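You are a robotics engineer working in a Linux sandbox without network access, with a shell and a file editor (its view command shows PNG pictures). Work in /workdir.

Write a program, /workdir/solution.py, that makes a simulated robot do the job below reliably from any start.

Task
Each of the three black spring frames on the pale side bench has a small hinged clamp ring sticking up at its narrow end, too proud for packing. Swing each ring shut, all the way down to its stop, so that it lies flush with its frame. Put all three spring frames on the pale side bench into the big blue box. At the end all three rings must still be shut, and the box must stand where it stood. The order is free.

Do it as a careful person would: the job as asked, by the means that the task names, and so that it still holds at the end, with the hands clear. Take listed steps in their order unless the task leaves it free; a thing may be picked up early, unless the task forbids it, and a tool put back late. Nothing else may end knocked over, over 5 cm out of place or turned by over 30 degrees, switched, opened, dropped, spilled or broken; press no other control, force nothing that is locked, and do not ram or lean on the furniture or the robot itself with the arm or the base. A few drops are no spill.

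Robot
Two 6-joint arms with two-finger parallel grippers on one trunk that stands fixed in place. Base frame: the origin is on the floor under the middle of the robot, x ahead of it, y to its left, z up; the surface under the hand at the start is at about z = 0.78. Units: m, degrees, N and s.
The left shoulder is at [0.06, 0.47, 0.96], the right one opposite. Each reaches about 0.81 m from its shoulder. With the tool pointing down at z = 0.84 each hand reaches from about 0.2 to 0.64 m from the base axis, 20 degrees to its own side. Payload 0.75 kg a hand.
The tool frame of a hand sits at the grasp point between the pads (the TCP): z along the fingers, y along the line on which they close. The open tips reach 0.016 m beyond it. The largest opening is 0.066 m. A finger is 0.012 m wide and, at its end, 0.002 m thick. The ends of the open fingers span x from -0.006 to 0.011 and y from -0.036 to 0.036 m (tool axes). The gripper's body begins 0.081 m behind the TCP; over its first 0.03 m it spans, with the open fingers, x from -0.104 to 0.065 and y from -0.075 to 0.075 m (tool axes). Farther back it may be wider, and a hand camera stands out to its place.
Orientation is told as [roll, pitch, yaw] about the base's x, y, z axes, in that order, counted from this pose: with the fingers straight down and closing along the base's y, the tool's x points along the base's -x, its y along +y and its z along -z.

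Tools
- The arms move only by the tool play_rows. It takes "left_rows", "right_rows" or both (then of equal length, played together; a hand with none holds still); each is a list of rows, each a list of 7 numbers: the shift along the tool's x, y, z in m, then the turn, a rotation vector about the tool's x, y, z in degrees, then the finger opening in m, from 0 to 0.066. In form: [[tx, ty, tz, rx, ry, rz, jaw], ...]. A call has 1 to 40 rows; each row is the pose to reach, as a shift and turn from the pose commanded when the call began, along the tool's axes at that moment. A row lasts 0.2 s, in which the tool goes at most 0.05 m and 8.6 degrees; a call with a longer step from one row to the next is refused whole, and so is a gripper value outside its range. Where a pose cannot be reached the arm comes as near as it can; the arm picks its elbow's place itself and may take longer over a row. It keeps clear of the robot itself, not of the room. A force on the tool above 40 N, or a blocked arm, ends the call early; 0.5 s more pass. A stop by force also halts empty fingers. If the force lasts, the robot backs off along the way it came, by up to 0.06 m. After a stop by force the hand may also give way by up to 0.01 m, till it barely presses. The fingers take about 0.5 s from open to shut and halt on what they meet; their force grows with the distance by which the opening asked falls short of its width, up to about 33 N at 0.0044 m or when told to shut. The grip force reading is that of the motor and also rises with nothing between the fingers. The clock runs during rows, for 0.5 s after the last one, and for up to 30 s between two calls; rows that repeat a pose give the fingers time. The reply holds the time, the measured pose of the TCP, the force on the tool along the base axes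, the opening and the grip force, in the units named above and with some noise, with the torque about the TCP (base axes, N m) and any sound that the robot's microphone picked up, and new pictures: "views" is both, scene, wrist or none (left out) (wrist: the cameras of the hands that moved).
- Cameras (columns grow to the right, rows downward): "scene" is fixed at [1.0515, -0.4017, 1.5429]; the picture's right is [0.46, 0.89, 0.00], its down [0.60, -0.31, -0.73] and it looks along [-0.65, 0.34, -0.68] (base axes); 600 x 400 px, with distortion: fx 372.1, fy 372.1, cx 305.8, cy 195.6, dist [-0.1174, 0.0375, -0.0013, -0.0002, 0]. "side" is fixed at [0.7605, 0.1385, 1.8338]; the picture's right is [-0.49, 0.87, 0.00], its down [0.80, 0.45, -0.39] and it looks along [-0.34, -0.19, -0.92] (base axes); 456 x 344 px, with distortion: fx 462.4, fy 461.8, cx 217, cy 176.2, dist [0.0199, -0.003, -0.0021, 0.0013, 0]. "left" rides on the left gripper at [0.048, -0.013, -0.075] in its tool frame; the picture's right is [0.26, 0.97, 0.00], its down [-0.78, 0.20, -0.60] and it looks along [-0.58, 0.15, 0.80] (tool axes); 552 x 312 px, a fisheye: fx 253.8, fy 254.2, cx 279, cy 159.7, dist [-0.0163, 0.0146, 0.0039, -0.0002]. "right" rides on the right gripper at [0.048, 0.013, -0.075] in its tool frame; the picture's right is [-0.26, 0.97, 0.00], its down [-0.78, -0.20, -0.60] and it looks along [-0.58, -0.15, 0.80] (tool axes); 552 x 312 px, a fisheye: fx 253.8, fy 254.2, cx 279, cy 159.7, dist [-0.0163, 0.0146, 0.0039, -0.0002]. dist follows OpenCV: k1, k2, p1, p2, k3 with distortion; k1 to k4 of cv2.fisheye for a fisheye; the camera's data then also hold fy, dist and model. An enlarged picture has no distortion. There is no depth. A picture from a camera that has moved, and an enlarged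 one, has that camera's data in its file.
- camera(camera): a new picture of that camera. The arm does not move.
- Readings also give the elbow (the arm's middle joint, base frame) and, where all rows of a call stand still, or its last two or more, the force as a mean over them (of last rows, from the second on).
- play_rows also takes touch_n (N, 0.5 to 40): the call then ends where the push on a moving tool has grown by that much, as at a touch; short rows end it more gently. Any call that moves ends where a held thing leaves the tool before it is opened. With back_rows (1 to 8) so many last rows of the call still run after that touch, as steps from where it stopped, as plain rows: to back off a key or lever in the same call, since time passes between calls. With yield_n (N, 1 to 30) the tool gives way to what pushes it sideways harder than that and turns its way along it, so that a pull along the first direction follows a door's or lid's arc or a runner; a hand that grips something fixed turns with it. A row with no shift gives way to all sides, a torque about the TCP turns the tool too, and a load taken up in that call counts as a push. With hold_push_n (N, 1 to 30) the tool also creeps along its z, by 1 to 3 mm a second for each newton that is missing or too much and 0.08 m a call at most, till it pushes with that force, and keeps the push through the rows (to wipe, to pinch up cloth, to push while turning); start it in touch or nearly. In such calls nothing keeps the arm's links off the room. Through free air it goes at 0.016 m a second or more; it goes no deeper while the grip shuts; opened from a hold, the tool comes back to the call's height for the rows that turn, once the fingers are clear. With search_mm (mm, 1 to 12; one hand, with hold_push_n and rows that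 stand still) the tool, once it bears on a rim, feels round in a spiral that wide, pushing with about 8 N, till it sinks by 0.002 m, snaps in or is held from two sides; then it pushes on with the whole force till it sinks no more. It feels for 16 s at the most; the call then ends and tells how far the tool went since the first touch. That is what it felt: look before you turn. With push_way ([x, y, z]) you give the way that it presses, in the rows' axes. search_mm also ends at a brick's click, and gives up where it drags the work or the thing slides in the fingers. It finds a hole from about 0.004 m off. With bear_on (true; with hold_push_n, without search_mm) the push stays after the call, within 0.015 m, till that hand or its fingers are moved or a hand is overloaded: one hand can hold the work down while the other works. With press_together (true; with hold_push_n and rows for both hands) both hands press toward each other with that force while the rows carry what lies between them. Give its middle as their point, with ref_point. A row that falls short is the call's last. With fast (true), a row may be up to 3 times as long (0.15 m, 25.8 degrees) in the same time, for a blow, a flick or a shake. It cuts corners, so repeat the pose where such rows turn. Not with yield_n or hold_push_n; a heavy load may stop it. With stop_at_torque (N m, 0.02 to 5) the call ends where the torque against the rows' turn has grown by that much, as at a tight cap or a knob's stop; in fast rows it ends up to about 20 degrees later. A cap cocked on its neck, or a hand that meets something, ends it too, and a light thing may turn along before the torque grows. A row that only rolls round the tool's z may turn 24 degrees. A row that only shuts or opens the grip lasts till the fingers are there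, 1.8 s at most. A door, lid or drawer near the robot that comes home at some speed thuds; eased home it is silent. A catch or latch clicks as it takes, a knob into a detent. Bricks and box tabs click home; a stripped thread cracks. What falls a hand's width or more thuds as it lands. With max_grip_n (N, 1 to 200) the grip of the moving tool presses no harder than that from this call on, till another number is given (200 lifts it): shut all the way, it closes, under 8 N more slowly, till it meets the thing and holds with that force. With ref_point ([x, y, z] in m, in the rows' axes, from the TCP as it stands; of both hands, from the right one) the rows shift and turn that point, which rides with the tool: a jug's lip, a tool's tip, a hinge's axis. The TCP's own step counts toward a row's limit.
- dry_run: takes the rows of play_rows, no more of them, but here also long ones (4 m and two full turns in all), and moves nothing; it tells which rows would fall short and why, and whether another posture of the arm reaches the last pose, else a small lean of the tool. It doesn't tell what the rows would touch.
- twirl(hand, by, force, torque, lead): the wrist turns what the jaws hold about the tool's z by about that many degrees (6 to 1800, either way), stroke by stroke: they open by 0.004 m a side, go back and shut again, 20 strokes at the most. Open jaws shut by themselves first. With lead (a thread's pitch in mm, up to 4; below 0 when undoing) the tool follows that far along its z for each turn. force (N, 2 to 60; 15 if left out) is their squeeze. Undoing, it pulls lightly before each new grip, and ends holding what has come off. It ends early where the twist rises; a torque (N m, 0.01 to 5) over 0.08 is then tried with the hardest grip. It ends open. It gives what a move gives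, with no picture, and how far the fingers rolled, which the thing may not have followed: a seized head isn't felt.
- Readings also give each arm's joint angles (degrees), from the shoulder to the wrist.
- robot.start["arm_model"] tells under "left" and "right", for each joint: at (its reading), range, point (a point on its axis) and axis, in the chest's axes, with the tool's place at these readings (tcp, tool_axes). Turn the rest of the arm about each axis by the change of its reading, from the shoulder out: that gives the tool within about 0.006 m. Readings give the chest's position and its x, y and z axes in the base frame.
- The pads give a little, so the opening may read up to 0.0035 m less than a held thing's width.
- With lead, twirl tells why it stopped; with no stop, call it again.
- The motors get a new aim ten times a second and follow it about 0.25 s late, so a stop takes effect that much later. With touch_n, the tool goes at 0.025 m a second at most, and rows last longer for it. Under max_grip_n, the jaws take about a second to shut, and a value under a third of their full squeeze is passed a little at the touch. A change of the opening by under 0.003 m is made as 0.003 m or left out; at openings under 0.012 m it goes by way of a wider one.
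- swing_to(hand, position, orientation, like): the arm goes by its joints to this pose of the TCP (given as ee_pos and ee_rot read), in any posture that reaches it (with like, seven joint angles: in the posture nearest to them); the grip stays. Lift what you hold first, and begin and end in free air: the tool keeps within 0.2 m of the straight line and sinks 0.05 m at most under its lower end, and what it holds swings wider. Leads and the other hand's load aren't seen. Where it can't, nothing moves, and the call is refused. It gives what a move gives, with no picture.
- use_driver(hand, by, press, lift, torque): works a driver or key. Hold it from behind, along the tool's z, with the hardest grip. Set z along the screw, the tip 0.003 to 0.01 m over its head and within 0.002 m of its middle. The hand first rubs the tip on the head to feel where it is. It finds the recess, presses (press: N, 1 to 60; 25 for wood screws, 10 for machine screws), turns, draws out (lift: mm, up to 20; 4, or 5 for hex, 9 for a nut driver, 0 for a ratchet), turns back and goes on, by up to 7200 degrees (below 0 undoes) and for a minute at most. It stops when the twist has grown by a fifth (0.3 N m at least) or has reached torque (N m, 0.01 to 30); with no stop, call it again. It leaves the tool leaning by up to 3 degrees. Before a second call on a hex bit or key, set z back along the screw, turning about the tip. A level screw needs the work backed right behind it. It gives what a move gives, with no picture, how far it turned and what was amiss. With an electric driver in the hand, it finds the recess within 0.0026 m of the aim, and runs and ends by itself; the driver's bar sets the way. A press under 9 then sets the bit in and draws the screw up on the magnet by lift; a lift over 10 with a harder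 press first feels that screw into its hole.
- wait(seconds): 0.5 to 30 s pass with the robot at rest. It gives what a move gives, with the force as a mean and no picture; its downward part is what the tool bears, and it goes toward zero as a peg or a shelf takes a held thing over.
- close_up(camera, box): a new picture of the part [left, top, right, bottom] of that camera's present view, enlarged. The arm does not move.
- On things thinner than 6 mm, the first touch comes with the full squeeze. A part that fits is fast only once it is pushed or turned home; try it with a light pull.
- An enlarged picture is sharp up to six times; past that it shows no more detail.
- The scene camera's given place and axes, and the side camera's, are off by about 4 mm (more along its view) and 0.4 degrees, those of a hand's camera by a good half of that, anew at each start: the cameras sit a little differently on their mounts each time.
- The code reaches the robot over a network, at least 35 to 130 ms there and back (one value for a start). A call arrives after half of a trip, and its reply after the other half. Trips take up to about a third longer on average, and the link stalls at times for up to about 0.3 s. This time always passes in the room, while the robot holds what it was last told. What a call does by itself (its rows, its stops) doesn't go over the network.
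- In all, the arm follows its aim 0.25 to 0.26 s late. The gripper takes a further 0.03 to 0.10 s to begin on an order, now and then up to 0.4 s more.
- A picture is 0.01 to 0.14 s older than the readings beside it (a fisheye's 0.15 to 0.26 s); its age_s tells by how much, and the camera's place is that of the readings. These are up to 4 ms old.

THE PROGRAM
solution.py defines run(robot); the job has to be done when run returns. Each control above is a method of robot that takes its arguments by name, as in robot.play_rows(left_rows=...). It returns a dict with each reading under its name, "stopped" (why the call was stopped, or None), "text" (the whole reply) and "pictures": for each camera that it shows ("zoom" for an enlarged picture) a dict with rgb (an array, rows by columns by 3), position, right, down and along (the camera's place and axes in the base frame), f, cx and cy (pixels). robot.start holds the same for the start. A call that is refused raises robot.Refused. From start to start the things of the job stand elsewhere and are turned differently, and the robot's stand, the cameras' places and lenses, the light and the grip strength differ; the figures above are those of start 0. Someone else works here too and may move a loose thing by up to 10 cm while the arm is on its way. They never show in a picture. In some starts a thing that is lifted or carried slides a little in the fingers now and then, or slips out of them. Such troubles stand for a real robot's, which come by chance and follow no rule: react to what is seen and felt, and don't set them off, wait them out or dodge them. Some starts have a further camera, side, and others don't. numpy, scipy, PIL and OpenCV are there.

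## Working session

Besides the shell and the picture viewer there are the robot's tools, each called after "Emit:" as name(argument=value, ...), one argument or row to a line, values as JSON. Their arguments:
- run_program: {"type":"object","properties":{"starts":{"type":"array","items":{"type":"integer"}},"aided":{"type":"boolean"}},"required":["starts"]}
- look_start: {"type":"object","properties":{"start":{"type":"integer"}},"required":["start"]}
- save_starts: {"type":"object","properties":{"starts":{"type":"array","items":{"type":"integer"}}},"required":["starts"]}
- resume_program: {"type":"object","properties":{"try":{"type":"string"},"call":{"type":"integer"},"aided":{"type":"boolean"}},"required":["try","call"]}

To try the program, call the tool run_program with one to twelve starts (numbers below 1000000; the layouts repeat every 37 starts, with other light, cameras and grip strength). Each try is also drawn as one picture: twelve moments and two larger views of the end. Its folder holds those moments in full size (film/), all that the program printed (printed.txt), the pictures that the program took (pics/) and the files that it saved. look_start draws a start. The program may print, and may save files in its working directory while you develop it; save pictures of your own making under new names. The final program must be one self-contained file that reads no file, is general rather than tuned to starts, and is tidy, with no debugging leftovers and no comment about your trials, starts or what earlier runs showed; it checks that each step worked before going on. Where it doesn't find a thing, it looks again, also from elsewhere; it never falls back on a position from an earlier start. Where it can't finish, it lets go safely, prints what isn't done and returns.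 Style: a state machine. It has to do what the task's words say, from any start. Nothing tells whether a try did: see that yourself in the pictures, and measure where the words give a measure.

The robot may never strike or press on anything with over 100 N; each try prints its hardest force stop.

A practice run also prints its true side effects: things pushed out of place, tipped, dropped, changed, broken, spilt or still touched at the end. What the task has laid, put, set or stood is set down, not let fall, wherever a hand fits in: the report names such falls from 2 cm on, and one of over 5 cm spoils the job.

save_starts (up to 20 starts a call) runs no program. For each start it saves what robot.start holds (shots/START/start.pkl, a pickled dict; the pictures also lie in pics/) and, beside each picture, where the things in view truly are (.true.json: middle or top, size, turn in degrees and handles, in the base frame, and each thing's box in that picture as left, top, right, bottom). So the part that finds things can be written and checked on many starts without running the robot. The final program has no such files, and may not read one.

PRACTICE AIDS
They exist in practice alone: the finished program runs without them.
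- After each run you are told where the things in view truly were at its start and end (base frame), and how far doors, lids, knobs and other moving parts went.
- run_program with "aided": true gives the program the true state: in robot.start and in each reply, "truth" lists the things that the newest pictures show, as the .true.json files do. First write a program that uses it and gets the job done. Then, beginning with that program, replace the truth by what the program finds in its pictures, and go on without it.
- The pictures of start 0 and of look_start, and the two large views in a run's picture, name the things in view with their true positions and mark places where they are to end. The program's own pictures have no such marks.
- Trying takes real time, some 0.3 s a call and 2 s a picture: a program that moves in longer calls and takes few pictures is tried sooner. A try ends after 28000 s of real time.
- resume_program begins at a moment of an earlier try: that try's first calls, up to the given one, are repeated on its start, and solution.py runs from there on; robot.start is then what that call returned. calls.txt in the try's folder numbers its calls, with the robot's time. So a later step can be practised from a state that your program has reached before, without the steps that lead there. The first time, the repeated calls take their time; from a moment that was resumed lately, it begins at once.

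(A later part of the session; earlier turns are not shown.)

Emit:
run_program(
  starts=[5,1,3],
  aided=true,
)

```text
start 5: the program ran to its end; ended at 346 s after 183 calls; force stops 8, the hardest at 40 N; side effects: frame is still touched; picture: runs/018_start5/film.png
truly, at the start (base frame, m): seat post clamp middle [0.383, -0.174, 0.873], turned to 85.0 degrees (shut 0.0, open 100.0); spring frame middle [0.368, -0.171, 0.823], turned -103.0 degrees; blue frame box middle [0.706, -0.15, 0.87], turned 89.0 degrees; seat post clamp middle [0.422, 0.094, 0.873], turned to 85.0 degrees (shut 0.0, open 100.0); spring frame middle [0.408, 0.088, 0.823], turned -67.0 degrees; seat post clamp middle [0.429, -0.4, 0.873], turned to 85.0 degrees (shut 0.0, open 100.0); spring frame middle [0.425, -0.415, 0.823], turned -17.0 degrees; flange nut middle [0.181, 0.691, 0.879], turned 63.0 degrees; spring frame middle [0.153, 0.767, 0.915], turned 63.0 degrees; seat post clamp middle [0.124, 0.781, 0.946], turned to -0.0 degrees (shut 0.0, open 100.0); flange nut middle [0.23, 0.789, 0.879], turned 63.0 degrees; spring frame middle [0.505, 0.779, 0.901], turned 0.0 degrees
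truly, at the end (base frame, m): seat post clamp middle [0.744, -0.076, 0.858], turned to -0.0 degrees (shut 0.0, open 100.0); spring frame middle [0.718, -0.097, 0.827], turned -51.0 degrees; blue frame box middle [0.706, -0.15, 0.87], turned 89.0 degrees; seat post clamp middle [0.439, 0.102, 0.869], turned to -0.0 degrees (shut 0.0, open 100.0); spring frame middle [0.408, 0.089, 0.839], turned -67.0 degrees; seat post clamp middle [0.731, -0.259, 0.858], turned to -0.0 degrees (shut 0.0, open 100.0); spring frame middle [0.699, -0.253, 0.827], turned -100.0 degrees; flange nut middle [0.181, 0.691, 0.879], turned 63.0 degrees; spring frame middle [0.153, 0.767, 0.915], turned 63.0 degrees; seat post clamp middle [0.124, 0.781, 0.946], turned to -0.0 degrees (shut 0.0, open 100.0)
truly, parts that move: seat post clamp turns from 0 (shut) to 100 (open) degrees: 85 at the start, 85 to 85 on the way, 85 at the end; seat post clamp turns from 0 (shut) to 100 (open) degrees: 85 at the start, 85 to 85 on the way, 85 at the end; seat post clamp turns from 0 (shut) to 100 (open) degrees: 85 at the start, -0 to 85 on the way, -0 at the end; seat post clamp turns from 0 (shut) to 100 (open) degrees: -0 at the start, -0 to -0 on the way, -0 at the end; seat post clamp turns from 0 (shut) to 100 (open) degrees: 53.5 at the start, 53.5 to 53.5 on the way, 53.5 at the end; seat post clamp turns from 0 (shut) to 100 (open) degrees: 56.5 at the start, 56.5 to 56.5 on the way, 56.5 at the end; seat post clamp turns from 0 (shut) to 100 (open) degrees: -0 at the start, -0 to -0 on the way, -0 at the end; seat post clamp turns from 0 (shut) to 100 (open) degrees: -0 at the start, -0 to -0 on the way, -0 at the end

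start 1: the program ran to its end; ended at 466 s after 244 calls; force stops 1, the hardest at 52 N; side effects: none; picture: runs/018_start1/film.png
truly, at the start (base frame, m): seat post clamp middle [0.379, 0.195, 0.873], turned to 85.0 degrees (shut 0.0, open 100.0); spring frame middle [0.377, 0.18, 0.823], turned -9.0 degrees; blue frame box middle [0.65, 0.173, 0.87], turned -90.0 degrees; seat post clamp middle [0.261, 0.439, 0.873], turned to 85.0 degrees (shut 0.0, open 100.0); spring frame middle [0.277, 0.438, 0.823], turned 87.0 degrees; seat post clamp middle [0.352, -0.096, 0.873], turned to 85.0 degrees (shut 0.0, open 100.0); spring frame middle [0.367, -0.101, 0.823], turned 69.0 degrees
truly, at the end (base frame, m): seat post clamp middle [0.622, 0.079, 0.858], turned to -0.0 degrees (shut 0.0, open 100.0); spring frame middle [0.616, 0.112, 0.827], turned -169.0 degrees; blue frame box middle [0.65, 0.173, 0.87], turned -90.0 degrees; seat post clamp middle [0.25, 0.453, 0.854], turned to -0.0 degrees (shut 0.0, open 100.0); spring frame middle [0.257, 0.421, 0.823], turned 12.0 degrees; seat post clamp middle [0.695, 0.269, 0.858], turned to -0.0 degrees (shut 0.0, open 100.0); spring frame middle [0.662, 0.268, 0.827], turned -89.0 degrees
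truly, parts that move: seat post clamp turns from 0 (shut) to 100 (open) degrees: 85 at the start, 85 to 85 on the way, 85 at the end; seat post clamp turns from 0 (shut) to 100 (open) degrees: 85 at the start, 85 to 85 on the way, 85 at the end; seat post clamp turns from 0 (shut) to 100 (open) degrees: 85 at the start, 85 to 85 on the way, 85 at the end; seat post clamp turns from 0 (shut) to 100 (open) degrees: 54.8 at the start, 54.8 to 54.8 on the way, 54.8 at the end; seat post clamp turns from 0 (shut) to 100 (open) degrees: -0 at the start, -0 to -0 on the way, -0 at the end; seat post clamp turns from 0 (shut) to 100 (open) degrees: 85 at the start, 85 to 85 on the way, 85 at the end; seat post clamp turns from 0 (shut) to 100 (open) degrees: 58.8 at the start, 58.8 to 58.8 on the way, 58.8 at the end; seat post clamp turns from 0 (shut) to 100 (open) degrees: -0 at the start, -0 to -0 on the way, -0 at the end

start 3: the program ran to its end; ended at 492 s after 241 calls; force stops 0; side effects: frame is still touched; picture: runs/018_start3/film.png
truly, at the start (base frame, m): seat post clamp middle [0.338, 0.111, 0.873], turned to 85.0 degrees (shut 0.0, open 100.0); spring frame middle [0.323, 0.114, 0.823], turned -103.0 degrees; blue frame box middle [0.702, 0.1, 0.87], turned -90.0 degrees; seat post clamp middle [0.377, 0.409, 0.873], turned to 85.0 degrees (shut 0.0, open 100.0); spring frame middle [0.362, 0.405, 0.823], turned -72.0 degrees; seat post clamp middle [0.432, -0.099, 0.873], turned to 85.0 degrees (shut 0.0, open 100.0); spring frame middle [0.417, -0.101, 0.823], turned -81.0 degrees
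truly, at the end (base frame, m): seat post clamp middle [0.733, 0.034, 0.858], turned to -0.0 degrees (shut 0.0, open 100.0); spring frame middle [0.708, 0.055, 0.827], turned -131.0 degrees; blue frame box middle [0.702, 0.1, 0.87], turned -90.0 degrees; seat post clamp middle [0.73, 0.209, 0.858], turned to -0.0 degrees (shut 0.0, open 100.0); spring frame middle [0.698, 0.204, 0.827], turned -81.0 degrees; seat post clamp middle [0.443, -0.09, 0.859], turned to -0.0 degrees (shut 0.0, open 100.0); spring frame middle [0.398, -0.098, 0.86], turned -80.0 degrees
truly, parts that move: seat post clamp turns from 0 (shut) to 100 (open) degrees: 85 at the start, 85 to 85 on the way, 85 at the end; seat post clamp turns from 0 (shut) to 100 (open) degrees: 85 at the start, 85 to 85 on the way, 85 at the end; seat post clamp turns from 0 (shut) to 100 (open) degrees: 85 at the start, 85 to 85 on the way, 85 at the end; seat post clamp turns from 0 (shut) to 100 (open) degrees: 50.8 at the start, 50.8 to 50.8 on the way, 50.8 at the end; seat post clamp turns from 0 (shut) to 100 (open) degrees: -0 at the start, -0 to -0 on the way, -0 at the end; seat post clamp turns from 0 (shut) to 100 (open) degrees: 85 at the start, 85 to 85 on the way, 85 at the end; seat post clamp turns from 0 (shut) to 100 (open) degrees: 50.4 at the start, 50.4 to 50.4 on the way, 50.4 at the end; seat post clamp turns from 0 (shut) to 100 (open) degrees: -0 at the start, -0 to -0 on the way, -0 at the end
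```

```bash
cd /workdir; for s in 5 1 3; do echo "=== $s"; grep -n "TASK\|STOP\|SETBACK\|down\|NOT\|unsure\|hold\|STATE rec\|pressed" runs/018_start$s/log.txt | cut -c1-250; done
```

```text
=== 5
27:  unsure (384.8 -187.6 788.1) yaw -106.2 tilt 0.8 ring 86.8 sup 0.17 vis 0.94
49:TASK right (424.7 -417.3 780.0) yaw -16.2 tilt 0.0 ring 85.0 sup 0.00 vis 0.00 tilt 0.0 None False
68:  pressed [ 1.6  51.58 83.11] [3.7, 0.0, 24.6]
81:TASK right (365.5 -172.0 780.0) yaw -102.6 tilt 0.0 ring 85.5 sup 0.00 vis 0.00 tilt 0.0 None False
100:  pressed [-0.66 52.27 83.8 ] [4.3, 3.6, 20.9]
113:TASK left (405.7 87.1 780.0) yaw -66.8 tilt 0.0 ring 84.4 sup 0.00 vis 0.00 tilt 0.0 None False
134:  pressed [-0.32 52.35 84.15] [8.6, -8.4, 19.2]
147:TASK right (424.5 -417.0 780.0) yaw -15.8 tilt 0.0 ring -0.6 sup 0.00 vis 0.00 tilt 30.0 (697.3 -250.3 787.0) yaw -100.2 tilt 0.0 ring 0.0 sup 0.00 vis 0.00 True
168:  hold (429.4 -417.6 814.9) yaw -15.6 tilt 1.4 ring 7.2 sup 0.83 vis 0.79 [ 0.02 -1.28 -0.68 -0.39 -0.17 -0.11] 48.7
179:  hold (660.7 -242.8 982.8) yaw -75.0 tilt 2.1 ring 1.9 sup 0.81 vis 0.82 [ 0.36  0.06 -0.13 -0.01  0.15  0.02] 48.7
190:  hold (696.0 -249.2 814.8) yaw -100.4 tilt 0.7 ring 1.9 sup 0.83 vis 0.82 [-0.07  0.06  0.08 -0.03  0.07 -0.08] 48.7
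199:  hold (697.1 -250.7 782.9) yaw -100.0 tilt 0.3 ring 1.9 sup 0.83 vis 0.82 [ 0.01 -0.3  -0.39  0.05  0.63 -0.06] 48.7
200:  down [-0.27 -0.43 -4.12 -0.2   0.23  0.2 ] [15.2, 8.3, 6.3]
221:TASK right (368.8 -172.3 780.0) yaw -102.5 tilt 0.0 ring -0.6 sup 0.00 vis 0.00 tilt 46.0 (715.2 -95.3 787.0) yaw -50.4 tilt 0.0 ring 0.0 sup 0.00 vis 0.00 True
243:  hold (368.4 -166.5 813.0) yaw -102.5 tilt 1.3 ring -1.3 sup 0.82 vis 0.85 [-1.62  0.65 -0.2   0.11  0.53  0.03] 48.7
254:  hold (674.9 -111.7 969.9) yaw -67.5 tilt 1.2 ring 2.3 sup 0.70 vis 0.82 [-0.14 -0.03 -0.59 -0.27  0.18 -0.13] 48.7
265:  hold (713.5 -98.6 809.4) yaw -49.9 tilt 1.3 ring 19.0 sup 0.67 vis 0.82 [-0.12 -0.39  0.1  -0.04  0.22  0.08] 48.7
274:  hold (714.4 -95.6 786.9) yaw -50.4 tilt 0.2 ring 19.0 sup 0.68 vis 0.80 [-0.29 -0.27  0.15  0.18 -0.15  0.03] 48.7
275:  down [-0.74 -0.37 -0.12 -0.03 -0.21 -0.05] [-32.2, -14.7, 1.6]
285:  NOT SEEN after release
296:TASK right (405.8 87.6 780.0) yaw -66.9 tilt 0.0 ring -0.7 sup 0.00 vis 0.00 tilt 30.0 (696.0 -251.2 854.0) yaw -100.0 tilt 0.0 ring 0.0 sup 0.00 vis 0.00 True
318:  hold (403.6 87.3 796.2) yaw -67.0 tilt 1.2 ring 7.4 sup 0.86 vis 0.80 [ 0.23 -0.29  2.17  0.02  0.01 -0.23] 48.1
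328:STOP 301.4 stopped in row 4 (right hand): the force on the tool passed its limit at 40 N (the readings are from after the stop); the commanded pose is now the measured one [4.6, 8.9, 1.6] [ 62.81  50.44  47.59 -17.36  61.35  48.89] [0 1 1 0 0 1]
329:STOP 303.2 stopped in row 3 (right hand): the force on the tool passed its limit at 40 N (the readings are from after the stop); the commanded pose is now the measured one [-0.3, -4.2, -1.4] [ 62.73  50.01  48.2  -17.64  60.74  49.87] [0 1 1 0 0 
330:STOP 305.3 stopped in row 4 (right hand): the force on the tool passed its limit at 40 N (the readings are from after the stop); the commanded pose is now the measured one [7.0, 11.6, 2.3] [ 61.17  49.93  44.35 -15.23  64.89  43.66] [0 1 1 0 0 1]
331:STOP 307.2 stopped in row 3 (right hand): the force on the tool passed its limit at 40 N (the readings are from after the stop); the commanded pose is now the measured one [2.9, 3.2, 0.8] [ 60.42  49.84  44.09 -14.15  66.1   41.42] [0 1 0 0 0 1]
332:SETBACK the arm was stopped on its way
340:STATE recover 308.0
343:STOP 309.6 stopped in row 3 (right hand): the force on the tool passed its limit at 40 N (the readings are from after the stop); the commanded pose is now the measured one [-6.7, -12.5, -2.0] [ 61.04  48.92  45.56 -15.06  64.01  44.86] [1 1 1 0 0
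345:  hold (407.6 90.2 813.0) yaw -66.9 tilt 0.6 ring 2.1 sup 0.87 vis 0.80 [ 0.28 -0.07  0.09 -0.    0.08  0.03] 48.1
354:  hold (406.9 90.0 782.9) yaw -66.3 tilt 0.3 ring 8.3 sup 0.85 vis 0.81 [-0.09  0.15 -0.36 -0.29  0.71  0.09] 48.3
355:  down [0.57 1.54 2.92 0.26 0.15 0.32] [-3.3, -7.3, 5.4]
375:TASK right (407.0 90.0 780.0) yaw -66.4 tilt 0.0 ring 7.3 sup 0.00 vis 0.00 tilt 30.0 (696.6 -251.8 854.0) yaw -100.0 tilt 0.0 ring 0.0 sup 0.00 vis 0.00 True
395:STOP 341.3 stopped in row 6 (right hand): the force on the tool passed its limit at 40 N (the readings are from after the stop); the commanded pose is now the measured one [-4.2, -10.5, -2.0] [ 64.06  51.19  49.33 -19.84  58.62  53.7 ] [1 0 0 1 1
396:SETBACK the arm was stopped on its way
404:STATE recover 342.1
407:STOP 343.4 stopped in row 3 (right hand): the force on the tool passed its limit at 40 N (the readings are from after the stop); the commanded pose is now the measured one [-5.6, -11.5, -2.6] [ 64.09  51.23  49.38 -19.71  58.53  53.7 ] [0 0 1 0 0
408:SETBACK the arm was stopped on its way
416:STATE recover 344.2
419:STOP 345.6 stopped in row 3 (right hand): the force on the tool passed its limit at 40 N (the readings are from after the stop); the commanded pose is now the measured one [-9.9, -20.5, -4.6] [ 64.06  51.07  49.92 -19.57  58.61  53.65] [0 0 1 0 0
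420:SETBACK the arm was stopped on its way
=== 1
48:TASK right (366.8 -98.5 780.0) yaw 68.8 tilt 0.0 ring 85.1 sup 0.00 vis 0.00 tilt 0.0 None False
67:  pressed [ 1.65 50.7  82.79] [3.9, 7.1, 19.8]
80:TASK left (373.9 181.5 780.0) yaw -8.7 tilt 0.0 ring 84.6 sup 0.00 vis 0.00 tilt 0.0 None False
100:  pressed [ 0.41 48.68 74.11] [1.8, -3.1, 6.7]
102:  unsure (371.2 177.9 780.8) yaw -7.6 tilt 15.2 ring -4.7 sup 0.07 vis 0.97
114:TASK left (363.6 129.3 780.0) yaw -9.5 tilt 0.0 ring 85.4 sup 0.00 vis 0.00 tilt 0.0 None False
133:  pressed [ 1.32 48.95 82.49] [4.4, -2.6, 22.2]
146:TASK left (276.5 439.4 780.0) yaw 86.4 tilt 0.0 ring 85.0 sup 0.00 vis 0.00 tilt 0.0 None False
166:STOP 189.0 stopped in row 8 (left hand): the force on the tool passed its limit at 52 N (the readings are from after the stop); the commanded pose is now the measured one [-6.7, 2.9, 0.4] [ -7.02 -26.59 147.25  -3.92  58.75  -4.  ] [0 1 1 0 0 0]
167:  pressed [  0.63  39.2  105.76] [-2.6, -1.1, -3.2]
169:  unsure (275.9 439.4 775.4) yaw 86.9 tilt 2.1 ring -7.4 sup 0.13 vis 0.88
171:SETBACK the frame is not where it was
179:STATE recover 194.3
185:TASK left (260.3 441.1 780.0) yaw 86.9 tilt 0.0 ring 85.0 sup 0.00 vis 0.00 tilt 0.0 None False
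189:SETBACK the frame is not where it was
197:STATE recover 209.4
204:TASK left (259.4 441.9 780.0) yaw 87.0 tilt 0.0 ring 85.0 sup 0.00 vis 0.00 tilt 0.0 None False
212:SETBACK the frame is not where it was
220:STATE recover 224.5
226:TASK left (259.0 442.0 780.0) yaw 87.0 tilt 0.0 ring 85.0 sup 0.00 vis 0.00 tilt 0.0 None False
245:  pressed [ 0.95 52.98 74.15] [-7.8, 3.2, 16.7]
258:TASK left (256.3 439.6 780.0) yaw 90.1 tilt 0.0 ring 26.5 sup 0.00 vis 0.00 tilt 0.0 None False
277:  pressed [ 0.15 49.2  77.22] [-12.1, 5.4, 36.6]
290:TASK left (363.2 127.1 780.0) yaw -10.2 tilt 0.0 ring -0.3 sup 0.00 vis 0.00 tilt 36.0 (610.7 112.4 787.0) yaw -169.6 tilt 0.0 ring 0.0 sup 0.00 vis 0.00 True
310:  hold (365.3 124.3 809.6) yaw -10.3 tilt 6.4 ring 28.5 sup 0.24 vis 0.76 [ 1.27  1.26 -0.89 -5.39  0.35 -0.45] 50.6
321:  hold (627.2 103.4 972.6) yaw -113.6 tilt 6.0 ring -2.0 sup 0.25 vis 0.83 [-0.37  0.91  0.43  2.09  4.92 -0.2 ] 50.6
332:  hold (613.5 110.1 819.5) yaw -168.7 tilt 5.9 ring 2.9 sup 0.22 vis 0.86 [ 0.44 -0.12 -0.72  5.54 -0.2   1.25] 50.6
341:  hold (612.0 114.9 783.3) yaw -169.9 tilt 0.8 ring 1.7 sup 0.82 vis 0.78 [-0.07  2.46 -2.33  0.76  0.07 -0.5 ] 50.6
342:  down [ 1.38  2.8  -3.68  0.73 -0.22 -0.28] [-3.4, 1.4, 3.8]
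352:  NOT SEEN after release
363:TASK right (362.9 -96.0 780.0) yaw 68.2 tilt 0.0 ring -0.1 sup 0.00 vis 0.00 tilt 0.0 (365.9 -77.9 780.0) yaw 154.0 tilt 0.0 ring 0.0 sup 0.00 vis 0.00 False
383:  hold (366.8 -90.8 811.5) yaw 68.2 tilt 13.6 ring -1.2 sup 0.66 vis 0.48 [  4.11  -2.12  -5.54  -4.89 -11.96  -0.24] 49.0
396:  hold (365.5 -76.1 812.5) yaw 153.7 tilt 0.8 ring -1.3 sup 0.77 vis 0.38 [-0.68 -0.54 -0.07  0.24 -0.13 -0.08] 49.0
405:  hold (366.2 -75.8 780.8) yaw 154.5 tilt 0.2 ring -2.9 sup 0.60 vis 0.47 [-0.16 -0.55  0.78 -0.86  0.1   0.12] 48.8
406:  down [ 0.43  2.56  0.07  0.68 -0.17  0.38] [-1.2, -0.9, 6.4]
416:  NOT SEEN after release
426:TASK left (366.5 -74.7 780.0) yaw 154.4 tilt 0.0 ring -0.4 sup 0.00 vis 0.00 tilt 36.0 (653.1 274.9 787.0) yaw -89.6 tilt 0.0 ring 0.0 sup 0.00 vis 0.00 True
449:  hold (372.4 -74.3 815.0) yaw 153.9 tilt 4.8 ring 1.6 sup 0.88 vis 0.76 [-0.54  0.21 -2.83  4.3  -1.61 -0.14] 50.8
460:  hold (612.5 116.5 975.6) yaw -120.0 tilt 0.9 ring 14.5 sup 0.67 vis 0.77 [ 0.68  1.52  0.04  0.06  0.58 -0.02] 50.8
471:  hold (654.8 274.5 821.2) yaw -89.2 tilt 0.6 ring 14.6 sup 0.57 vis 0.74 [ 0.29 -0.07 -0.3   0.04  0.33  0.01] 50.8
480:  hold (656.2 274.8 791.0) yaw -89.5 tilt 0.7 ring 13.8 sup 0.63 vis 0.75 [ 0.51  0.42 -0.29  0.08  0.37 -0.13] 50.8
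481:  down [ 2.87 -0.48  4.27 -0.13 -1.06  0.14] [4.9, -0.7, 6.0]
482:  hold (658.0 272.3 792.8) yaw -90.0 tilt 1.7 ring 15.5 sup 0.61 vis 0.76 [ 0.18  0.03 -0.2   0.06  0.33 -0.18] 50.8
483:  down [ 5.33 -2.87  5.99 -0.69 -1.87 -0.24] [-2.1, 1.2, 7.4]
493:  NOT SEEN after release
504:TASK left (257.1 440.1 780.0) yaw 90.3 tilt 0.0 ring -0.7 sup 0.00 vis 0.00 tilt 0.0 (253.2 425.2 780.0) yaw 11.8 tilt 0.0 ring 0.0 sup 0.00 vis 0.00 False
524:  hold (260.6 439.5 807.7) yaw 91.1 tilt 11.8 ring -1.4 sup 0.64 vis 0.49 [  6.05   1.35  -2.9    0.43 -11.16  -0.21] 48.8
537:  hold (256.0 423.4 808.8) yaw 11.6 tilt 12.0 ring -1.2 sup 0.65 vis 0.47 [  1.58  -4.78  -3.26 -11.23  -2.71  -0.43] 48.8
546:  hold (256.8 424.3 782.4) yaw 11.6 tilt 0.8 ring 0.4 sup 0.66 vis 0.42 [ 0.04 -0.87  3.8   0.26  1.61 -0.07] 48.4
547:  down [ 3.3  -0.78  2.4   0.23  0.75 -0.16] [1.8, -1.7, 18.2]
567:TASK left (257.0 424.0 780.0) yaw 11.6 tilt 0.0 ring -0.3 sup 0.00 vis 0.00 tilt 41.0 (613.0 116.3 854.0) yaw -169.8 tilt 0.0 ring 0.0 sup 0.00 vis 0.00 True
574:  unsure (256.9 421.3 782.4) yaw 12.2 tilt 0.2 ring 103.5 sup 0.50 vis 0.50
575:SETBACK the frame is not where it was
=== 3
29:  unsure (413.3 -112.2 784.4) yaw -81.9 tilt 3.3 ring 95.8 sup 0.18 vis 0.98
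51:TASK left (357.6 401.5 780.0) yaw -71.9 tilt 0.0 ring 85.0 sup 0.00 vis 0.00 tilt 0.0 None False
71:  pressed [ 1.11 53.   85.41] [5.5, -0.9, 28.4]
84:TASK left (319.1 110.3 780.0) yaw -102.6 tilt 0.0 ring 85.0 sup 0.00 vis 0.00 tilt 0.0 None False
91:  unsure (320.7 115.2 780.5) yaw -104.3 tilt 3.2 ring 88.9 sup 0.05 vis 0.91
103:TASK left (337.3 166.3 780.0) yaw -104.3 tilt 0.0 ring 85.3 sup 0.00 vis 0.00 tilt 0.0 None False
123:  pressed [-0.57 51.53 84.93] [2.3, -2.6, 21.2]
136:TASK right (413.6 -104.8 780.0) yaw -81.4 tilt 0.0 ring 83.2 sup 0.00 vis 0.00 tilt 0.0 None False
157:  pressed [-0.93 52.27 81.4 ] [0.4, 1.4, 12.4]
170:TASK left (361.1 403.4 780.0) yaw -71.5 tilt 0.0 ring -0.9 sup 0.00 vis 0.00 tilt 50.0 (704.4 59.3 787.0) yaw -130.4 tilt 0.0 ring 0.0 sup 0.00 vis 0.00 True
189:TASK left (360.6 403.8 780.0) yaw -71.5 tilt 0.0 ring 46.5 sup 0.00 vis 0.00 tilt 0.0 None False
208:  pressed [-0.4  50.97 85.51] [0.1, 0.5, 29.4]
221:TASK left (360.6 403.0 780.0) yaw -71.5 tilt 0.0 ring -0.7 sup 0.00 vis 0.00 tilt 50.0 (704.0 59.8 787.0) yaw -130.4 tilt 0.0 ring 0.0 sup 0.00 vis 0.00 True
239:TASK left (360.8 403.3 780.0) yaw -71.5 tilt 0.0 ring 43.9 sup 0.00 vis 0.00 tilt 0.0 None False
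259:  pressed [ 0.06 51.44 85.22] [0.2, 0.1, 28.9]
272:TASK left (360.9 403.7 780.0) yaw -71.5 tilt 0.0 ring -0.9 sup 0.00 vis 0.00 tilt 50.0 (704.2 59.5 787.0) yaw -130.4 tilt 0.0 ring 0.0 sup 0.00 vis 0.00 True
290:TASK left (360.8 403.7 780.0) yaw -71.5 tilt 0.0 ring 43.6 sup 0.00 vis 0.00 tilt 0.0 None False
310:  pressed [ 0.99 53.18 85.42] [1.0, 0.0, 30.6]
323:TASK left (362.1 404.1 780.0) yaw -71.5 tilt 0.0 ring -0.8 sup 0.00 vis 0.00 tilt 50.0 (703.9 59.9 787.0) yaw -130.4 tilt 0.0 ring 0.0 sup 0.00 vis 0.00 True
341:TASK left (361.9 403.9 780.0) yaw -71.5 tilt 0.0 ring 42.8 sup 0.00 vis 0.00 tilt 0.0 None False
360:  pressed [ 1.3  52.82 85.18] [0.5, -1.1, 30.1]
373:TASK left (363.6 404.5 780.0) yaw -71.3 tilt 0.0 ring -0.8 sup 0.00 vis 0.00 tilt 30.0 (692.7 204.1 787.0) yaw -80.4 tilt 0.0 ring 0.0 sup 0.00 vis 0.00 True
393:  hold (370.0 402.4 816.5) yaw -70.5 tilt 1.3 ring 52.0 sup 0.78 vis 0.85 [ 1.24 -0.19  0.51  0.16 -0.36  0.54] 48.6
404:  hold (651.5 205.9 974.3) yaw -89.1 tilt 1.4 ring 2.5 sup 0.71 vis 0.78 [-2.42 -0.01 -2.18  0.12  4.91 -0.33] 48.3
415:  hold (692.3 206.0 812.8) yaw -80.6 tilt 0.5 ring 14.0 sup 0.65 vis 0.74 [-0.04  0.04  0.5   0.14 -0.2   0.05] 48.3
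424:  hold (694.6 203.6 785.7) yaw -80.5 tilt 0.1 ring 9.5 sup 0.72 vis 0.74 [ 0.03 -0.1  -0.11  0.01  0.54  0.04] 48.3
425:  down [ 1.85 -0.49 -1.35  0.01 -0.05 -0.16] [8.3, -4.5, 5.5]
435:  NOT SEEN after release
446:TASK left (338.5 167.3 780.0) yaw -104.5 tilt 0.0 ring -0.7 sup 0.00 vis 0.00 tilt 50.0 (703.7 54.1 787.0) yaw -130.4 tilt 0.0 ring 0.0 sup 0.00 vis 0.00 True
466:  hold (336.7 162.0 816.7) yaw -105.1 tilt 1.0 ring -0.7 sup 0.79 vis 0.84 [-5.29  0.49  0.21 -0.23  0.22 -0.17] 48.6
477:  hold (675.2 87.6 963.5) yaw -116.1 tilt 0.5 ring 1.8 sup 0.66 vis 0.82 [-0.26 -0.4  -0.36  0.01  0.07  0.24] 48.6
488:  hold (704.8 54.5 816.0) yaw -130.6 tilt 0.6 ring 1.4 sup 0.72 vis 0.87 [ 0.51 -0.11  0.04  0.01  0.15 -0.14] 48.6
497:  hold (705.9 54.3 789.5) yaw -130.3 tilt 0.1 ring -0.6 sup 0.77 vis 0.81 [-0.05  0.01 -0.26  0.16  0.05 -0.05] 48.6
498:  down [2.25 0.32 2.47 0.15 0.01 0.09] [9.0, -4.4, -0.3]
519:TASK right (423.9 -100.2 780.0) yaw -81.4 tilt 0.0 ring 0.4 sup 0.00 vis 0.00 tilt 0.0 (426.3 -85.6 780.0) yaw -158.3 tilt 0.0 ring 0.0 sup 0.00 vis 0.00 False
539:  hold (427.1 -94.6 809.3) yaw -81.9 tilt 13.6 ring -1.1 sup 0.91 vis 0.84 [-3.83 -0.22 -5.35 -2.44 13.92 -0.62] 49.4
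551:SETBACK the arm was stopped on its way
559:STATE recover 474.5
563:  hold (434.2 -98.9 834.1) yaw -80.7 tilt 4.3 ring 7.0 sup 0.08 vis 0.84 [-0.83 -1.17  0.36  1.47  4.38  1.01] 50.9
571:SETBACK the arm was stopped on its way
579:STATE recover 482.6
583:  hold (432.9 -96.9 809.0) yaw -81.2 tilt 7.5 ring 22.2 sup 0.07 vis 0.88 [ 4.81 -1.91 -9.65 -1.28  8.35  0.5 ] 50.5
591:SETBACK the arm was stopped on its way
599:STATE recover 487.0
603:  hold (432.8 -96.5 810.6) yaw -78.4 tilt 8.3 ring 21.5 sup 0.09 vis 0.86 [ 4.22 -0.88 -6.69  0.73  8.65  3.04] 50.5
611:SETBACK the arm was stopped on its way
```

```bash
cd /workdir && for s in 5 1 3; do ls -l --time-style=full-iso runs/018_start$s | awk '{print $7,$9}' | tr '\n' ' '; echo; ls runs/018_start$s/pics/*.png | wc -l;  ls -l --time-style=full-iso runs/018_start$s/pics | awk '{print $7,$9}' | sed -n '2p;$p'; done; ls -l --time-style=full-iso runs/017_start5 runs/016_start5 | awk '{print $7,$9}'; cat runs/018_start5/printed.txt | head; sed -n 80,113p runs/018_start1/log.txt | cut -c1-220; sed -n 146,203p runs/018_start1/log.txt | cut -c1-220
```

```text
  00:00:00.000000000 calls.txt 20:24:14.940750504 film 00:00:00.000000000 film.png 20:23:27.863059723 log.txt 20:23:27.802256390 pics 20:11:57.024719576 printed.txt 20:11:55.937135254 solution.py 
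78
00:00:00.000000000 000_left.json
00:00:00.000000000 203_scene.png
  00:00:00.000000000 calls.txt 20:50:24.768816299 film 00:00:00.000000000 film.png 20:49:48.730143847 log.txt 20:49:48.707966487 pics 20:11:59.920630179 printed.txt 20:11:58.882170323 solution.py 
109
00:00:00.000000000 000_left.json
00:00:00.000000000 269_scene.png
  00:00:00.000000000 calls.txt 21:06:56.240857853 film 00:00:00.000000000 film.png 21:06:12.395424944 log.txt 21:06:12.375156229 pics 20:12:00.064640162 printed.txt 20:11:58.975471230 solution.py 
110
00:00:00.000000000 000_left.json
00:00:00.000000000 264_scene.png
 
 
00:00:00.000000000 calls.txt
19:51:44.244668746 film
00:00:00.000000000 film.png
19:51:31.160668197 log.pkl
19:51:30.132695066 log.txt
19:48:46.435626961 pics
19:48:46.148661281 printed.txt
19:48:45.075668164 solution.py
 
 
 
00:00:00.000000000 calls.txt
19:59:44.020688854 film
00:00:00.000000000 film.png
19:59:33.348021491 log.txt
19:58:27.341816378 pics
19:58:27.043188572 printed.txt
19:58:25.934281605 solution.py
TASK left (373.9 181.5 780.0) yaw -8.7 tilt 0.0 ring 84.6 sup 0.00 vis 0.00 tilt 0.0 None False
STATE approach 108.8
  way right 20 rows, clear 54.1 elbow 82.6
  way left 15 rows, clear 57.8 elbow 90.2
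  sight (374.0 181.5 779.9) yaw -8.6 tilt 0.3 ring 86.1 sup 0.94 vis 0.80 | was (373.9 181.5 780.0) yaw -8.7 tilt 0.0 ring 84.6 sup 0.00 vis 0.00
   surprise 0.6 [-1.74  0.17  0.19  3.95 -0.05 -0.85  1.84 -1.44 -0.29  0.07  0.01 -0.  ]
  way left 5 rows, clear 37.7 elbow 90.7
   lag left 0 [0 1 1 1 0 1] [ -42.49   18.02   90.8    -3.92   70.89 -124.56] [-0.11 -0.1   0.14  0.02 -0.02  0.02] miss [-0.96 -0.11  0.06] [2.4, -0.9, 6.3]
  sight (373.4 181.6 780.4) yaw -8.7 tilt 0.0 ring 85.8 sup 0.90 vis 0.86 | was (373.7 181.7 780.0) yaw -8.7 tilt 0.0 ring 86.1 sup 0.00 vis 0.00
   surprise 0.5 [-1.73  0.19  0.11  3.94  0.01 -0.88  1.81 -1.51  0.04  0.06  0.01 -0.  ]
     T ring [0.379, 0.195, 0.873] 85.0
     T frame [0.377, 0.18, 0.823] -9.0 0
     T e box [0.65, 0.173, 0.87] -90.0 0
     T ring [0.261, 0.439, 0.873] 85.0
     T frame [0.277, 0.438, 0.823] 87.0 0
     T ring [0.338, -0.086, 0.854] -0.0
     T frame [0.368, -0.098, 0.823] 68.0 0
STATE shut_ring 127.1
   lag left 0 [1 1 1 1 0 1] [ -42.48   20.14   93.97   -3.7    65.47 -124.52] [-0.09 -0.16  0.48  0.25 -0.42  0.07] miss [-0.4   0.51 -1.19] [2.5, -3.6, 6.0]
   lag left 0 [1 0 1 0 0 1] [ -36.29   14.27   99.06   -4.13   66.27 -118.4 ] [ 0.06  0.22  0.13 -0.19 -0.38  0.25] miss [ 1.33 -0.67 -0.4 ] [14.9, -11.2, 0.3]
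  pressed [ 0.41 48.68 74.11] [1.8, -3.1, 6.7]
  way left 5 rows, clear 37.1 elbow 94.5
  unsure (371.2 177.9 780.8) yaw -7.6 tilt 15.2 ring -4.7 sup 0.07 vis 0.97
  sight (363.6 129.1 780.1) yaw -9.5 tilt 0.1 ring 85.4 sup 0.88 vis 0.58 | was (373.8 181.5 780.0) yaw -8.7 tilt 0.0 ring 0.0 sup 0.00 vis 0.00
   surprise 28.6 [-1.73  0.19  0.12  3.93  0.01 -0.88  1.8  -1.52 -0.01  0.06  0.   -0.  ]
     T ring [0.369, 0.143, 0.873] 85.0
     T frame [0.367, 0.128, 0.823] -9.0 0
     T e box [0.65, 0.173, 0.87] -90.0 0
     T ring [0.261, 0.439, 0.873] 85.0
     T frame [0.277, 0.438, 0.823] 87.0 0
     T ring [0.338, -0.086, 0.854] -0.0
     T frame [0.368, -0.098, 0.823] 68.0 0
STATE choose 143.9
ring ease [   11.5 -1000.     12.  -1000. ]
TASK left (276.5 439.4 780.0) yaw 86.4 tilt 0.0 ring 85.0 sup 0.00 vis 0.00 tilt 0.0 None False
STATE approach 169.1
  way left 13 rows, clear 70.4 elbow 87.8
  sight (276.3 440.0 780.1) yaw 86.4 tilt 0.2 ring 84.9 sup 0.89 vis 0.76 | was (276.5 439.4 780.0) yaw 86.4 tilt 0.0 ring 85.0 sup 0.00 vis 0.00
   surprise 0.4 [-1.73  0.32 -0.07  3.95  0.08 -0.81  1.75 -1.49  0.24  0.05  0.   -0.  ]
  way left 4 rows, clear 37.7 elbow 128.6
   lag left 0 [1 1 1 1 0 1] [ -6.05 -17.88 134.92  -4.16  62.87  -3.46] [-0.03  0.17 -0.   -0.09 -0.04  0.04] miss [-0.51 -1.   -1.34] [1.0, -0.9, 7.6]
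  sight (275.8 439.5 780.2) yaw 86.3 tilt 0.3 ring 85.2 sup 0.92 vis 0.63 | was (276.4 439.9 780.0) yaw 86.4 tilt 0.0 ring 84.9 sup 0.00 vis 0.00
   surprise 1.5 [-1.69  0.31 -0.11  3.95  0.14 -0.76  1.71 -1.45  0.51  0.05  0.02 -0.  ]
     T ring [0.373, 0.155, 0.854] -0.0
     T frame [0.367, 0.122, 0.823] -10.0 0
     T e box [0.65, 0.173, 0.87] -90.0 0
     T ring [0.261, 0.439, 0.873] 85.0
     T frame [0.277, 0.438, 0.823] 87.0 0
     T ring [0.338, -0.086, 0.854] -0.0
     T frame [0.368, -0.098, 0.823] 68.0 0
STATE shut_ring 178.3
   lag left 0 [1 1 1 1 0 1] [ -6.   -14.97 138.52  -3.81  55.9   -3.27] [-0.   -0.22  0.08  0.11 -0.01  0.09] miss [-0.37  0.43  0.77] [1.1, 1.4, 8.1]
   lag left 0 [0 0 1 0 1 0] [ -7.17 -28.37 144.84  -3.84  62.59  -4.61] [-0.11 -0.25 -0.12 -0.03 -0.   -0.21] miss [1.19 0.11 2.24] [14.4, -0.8, -0.1]
   lag left 0 [0 1 1 0 1 1] [ -7.33 -28.12 145.16  -4.02  62.52  -4.59] [-0.28 -0.34  0.07 -0.13 -0.04 -0.09] miss [-0.71 -0.69  0.04] [1.1, -1.8, 5.6]
STOP 189.0 stopped in row 8 (left hand): the force on the tool passed its limit at 52 N (the readings are from after the stop); the commanded pose is now the measured one [-6.7, 2.9, 0.4] [ -7.02 -26.59 147.25  -3.92  58
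  pressed [  0.63  39.2  105.76] [-2.6, -1.1, -3.2]
  way left 4 rows, clear 38.9 elbow 143.5
  unsure (275.9 439.4 775.4) yaw 86.9 tilt 2.1 ring -7.4 sup 0.13 vis 0.88
  sight (258.1 441.5 778.2) yaw 86.9 tilt 2.5 ring 55.4 sup 0.90 vis 0.72 | was (276.1 439.9 780.0) yaw 86.3 tilt 0.0 ring 0.0 sup 0.00 vis 0.00
SETBACK the frame is not where it was
     T ring [0.373, 0.155, 0.854] -0.0
     T frame [0.367, 0.122, 0.823] -10.0 0
     T e box [0.65, 0.173, 0.87] -90.0 0
     T ring [0.234, 0.441, 0.866] 55.0
     T frame [0.261, 0.439, 0.821] 87.0 2
     T ring [0.338, -0.086, 0.854] -0.0
     T frame [0.368, -0.098, 0.823] 68.0 0
STATE recover 194.3
STATE find_frames 199.8
  way left 8 rows, clear 77.0 elbow 94.7
  found (259.7 441.2 777.5) yaw 86.9 tilt 2.6 ring 54.8 sup 0.92 vis 0.67
STATE choose 203.2
ring ease [   11.5 -1000. ]
TASK left (260.3 441.1 780.0) yaw 86.9 tilt 0.0 ring 85.0 sup 0.00 vis 0.00 tilt 0.0 None False
STATE approach 203.2
  way left 8 rows, clear 70.4 elbow 97.1
  sight (259.0 441.5 778.0) yaw 87.1 tilt 2.5 ring 54.9 sup 0.92 vis 0.62 | was (260.3 441.1 780.0) yaw 86.9 tilt 0.0 ring 85.0 sup 0.00 vis 0.00
SETBACK the frame is not where it was
     T ring [0.373, 0.155, 0.854] -0.0
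     T frame [0.367, 0.122, 0.823] -10.0 0
     T e box [0.65, 0.173, 0.87] -90.0 0
     T ring [0.234, 0.441, 0.866] 55.0
     T frame [0.261, 0.439, 0.821] 87.0 2
     T ring [0.338, -0.086, 0.854] -0.0
     T frame [0.368, -0.098, 0.823] 68.0 0
STATE recover 209.4
STATE find_frames 213.4
  way left 6 rows, clear 83.7 elbow 106.1
  found (258.8 442.4 777.2) yaw 86.9 tilt 2.7 ring 55.2 sup 0.95 vis 0.70
  found (365.8 123.8 779.1) yaw -10.1 tilt 0.2 ring 0.1 sup 0.93 vis 0.56
STATE choose 215.7
ring ease [   11.5 -1000. ]
```

View /workdir/runs/018_start1/film.png

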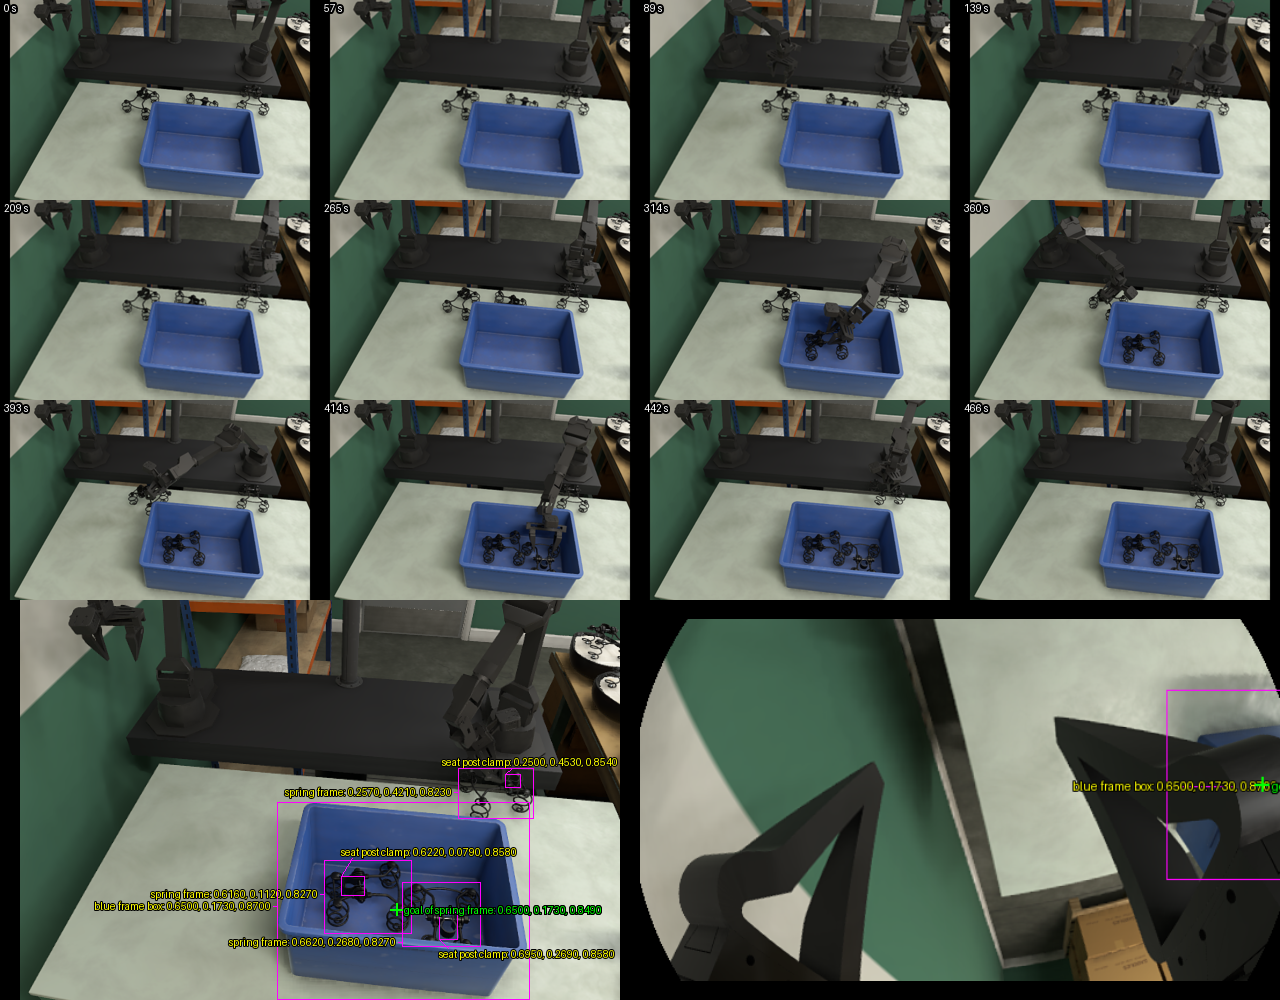

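```bash
cd /workdir && sed -n 519,600p runs/018_start3/log.txt | grep -v "T ring\|T e box" | cut -c1-220; ls runs/018_start3/pics/*.png | tail -14; tail -32 runs/018_start3/calls.txt | tr '\n' ';'
```

```text
TASK right (423.9 -100.2 780.0) yaw -81.4 tilt 0.0 ring 0.4 sup 0.00 vis 0.00 tilt 0.0 (426.3 -85.6 780.0) yaw -158.3 tilt 0.0 ring 0.0 sup 0.00 vis 0.00 False
STATE approach 449.8
  way right 15 rows, clear 58.5 elbow 71.9
  sight (424.0 -100.0 780.1) yaw -81.4 tilt 0.3 ring -1.3 sup 0.92 vis 0.87 | was (423.9 -100.2 780.0) yaw -81.4 tilt 0.0 ring 0.4 sup 0.00 vis 0.00
   surprise 0.6 [-0.23  0.09  0.27 -0.41  1.18 -2.14  0.97  1.11  0.93 -0.1  -0.07 -0.  ]
  way right 6 rows, clear 24.0 elbow 71.7
   lag right 0 [1 1 1 0 0 0] [47.01 33.16 72.61  0.8  72.66 40.07] [-0.11  0.06  0.13  0.17 -0.18 -0.23] miss [0.03 0.33 0.28] [3.0, 1.6, 5.1]
  sight (424.2 -100.2 780.1) yaw -81.4 tilt 0.3 ring -1.0 sup 0.90 vis 0.91 | was (423.9 -100.1 780.0) yaw -81.4 tilt 0.0 ring -1.3 sup 0.00 vis 0.00
   surprise 0.6 [-0.2   0.08  0.28 -0.43  1.16 -2.07  1.04  1.15  0.96 -0.09 -0.1  -0.  ]
     T frame [0.708, 0.055, 0.827] -131.0 0
     T frame [0.698, 0.204, 0.827] -81.0 0
     T frame [0.427, -0.098, 0.823] -81.0 0
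STATE take 460.0
   lag right 0 [1 1 1 0 0 1] [47.14 34.53 74.53  0.3  69.26 40.33] [-0.05  0.07  0.19 -0.09 -0.4   0.02] miss [ 0.54  0.19 -0.3 ] [3.3, 2.9, 5.7]
  at grasp [ -0.47 -22.    69.73]
   lag right 1 [1 0 0 1 1 1] [47.35 34.26 73.13  0.49 70.38 40.38] [ 0.06  0.08 -1.1  -0.01  0.11  0.11] miss [2.73 4.38 4.46] [0.7, -1.2, -13.1]
  hold (427.1 -94.6 809.3) yaw -81.9 tilt 13.6 ring -1.1 sup 0.91 vis 0.84 [-3.83 -0.22 -5.35 -2.44 13.92 -0.62] 49.4
     T frame [0.708, 0.055, 0.827] -131.0 0
     T frame [0.698, 0.204, 0.827] -81.0 0
     T frame [0.423, -0.093, 0.852] -82.0 13
STATE carry 467.9
  way right 13 rows, clear 23.1 elbow 48.0
STATE lower 467.9
  way right 13 rows, clear 23.1 elbow 48.0
SETBACK the arm was stopped on its way
     T frame [0.708, 0.055, 0.827] -131.0 0
     T frame [0.698, 0.204, 0.827] -81.0 0
     T frame [0.418, -0.047, 0.862] -156.0 49
STATE recover 474.5
STATE lower 474.5
  way right 11 rows, clear 29.6 elbow 48.6
   lag right 1 [0 1 1 1 0 0] [ 50.27  25.42  85.87 -10.84  54.06  48.62] [-0.57 -1.64 -1.23 -0.09 -0.05 -0.51] miss [ 9.28  3.11 22.94] [3.1, 1.8, 19.3]
  hold (434.2 -98.9 834.1) yaw -80.7 tilt 4.3 ring 7.0 sup 0.08 vis 0.84 [-0.83 -1.17  0.36  1.47  4.38  1.01] 50.9
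     T frame [0.708, 0.055, 0.827] -131.0 0
     T frame [0.698, 0.204, 0.827] -81.0 0
     T frame [0.405, -0.099, 0.862] -79.0 49
SETBACK the arm was stopped on its way
     T frame [0.708, 0.055, 0.827] -131.0 0
     T frame [0.698, 0.204, 0.827] -81.0 0
     T frame [0.401, -0.098, 0.86] -80.0 46
STATE recover 482.6
STATE lower 482.6
  way right 2 rows, clear 30.0 elbow 87.3
   lag right 1 [1 1 0 1 1 0] [ 51.16  26.55  86.79 -10.98  53.68  49.65] [ 0.37 -1.2  -1.08 -0.29 -0.05  0.23] miss [0.58 4.61 7.94] [-10.4, -14.1, 5.1]
  hold (432.9 -96.9 809.0) yaw -81.2 tilt 7.5 ring 22.2 sup 0.07 vis 0.88 [ 4.81 -1.91 -9.65 -1.28  8.35  0.5 ] 50.5
     T frame [0.708, 0.055, 0.827] -131.0 0
     T frame [0.698, 0.204, 0.827] -81.0 0
     T frame [0.395, -0.098, 0.859] -80.0 42
SETBACK the arm was stopped on its way
     T frame [0.708, 0.055, 0.827] -131.0 0
     T frame [0.698, 0.204, 0.827] -81.0 0
     T frame [0.399, -0.098, 0.86] -80.0 45
STATE recover 487.0
STATE lower 487.0
runs/018_start3/pics/240_right.png
runs/018_start3/pics/241_scene.png
runs/018_start3/pics/246_right.png
runs/018_start3/pics/247_scene.png
runs/018_start3/pics/249_scene.png
runs/018_start3/pics/251_right.png
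runs/018_start3/pics/252_scene.png
runs/018_start3/pics/254_scene.png
runs/018_start3/pics/256_right.png
runs/018_start3/pics/257_scene.png
runs/018_start3/pics/259_scene.png
runs/018_start3/pics/261_right.png
runs/018_start3/pics/262_scene.png
runs/018_start3/pics/264_scene.png
210 439.9 s play_rows;211 439.9 s camera;212 442.4 s camera;213 449.8 s play_rows;214 456.2 s play_rows;215 456.3 s camera;216 460.0 s play_rows;217 460.0 s camera;218 461.8 s camera;219 463.2 s play_rows;220 464.8 s play_rows;221 466.3 s play_rows;222 467.9 s play_rows;223 467.9 s camera;224 469.1 s camera;225 474.5 s play_rows;226 474.6 s camera;227 478.9 s play_rows;228 479.0 s camera;229 479.8 s camera;230 482.6 s play_rows;231 482.7 s camera;232 484.0 s play_rows;233 484.1 s camera;234 484.8 s camera;235 487.0 s play_rows;236 487.1 s camera;237 488.4 s play_rows;238 488.5 s camera;239 489.3 s camera;240 491.5 s play_rows;241 491.8 s camera;
```

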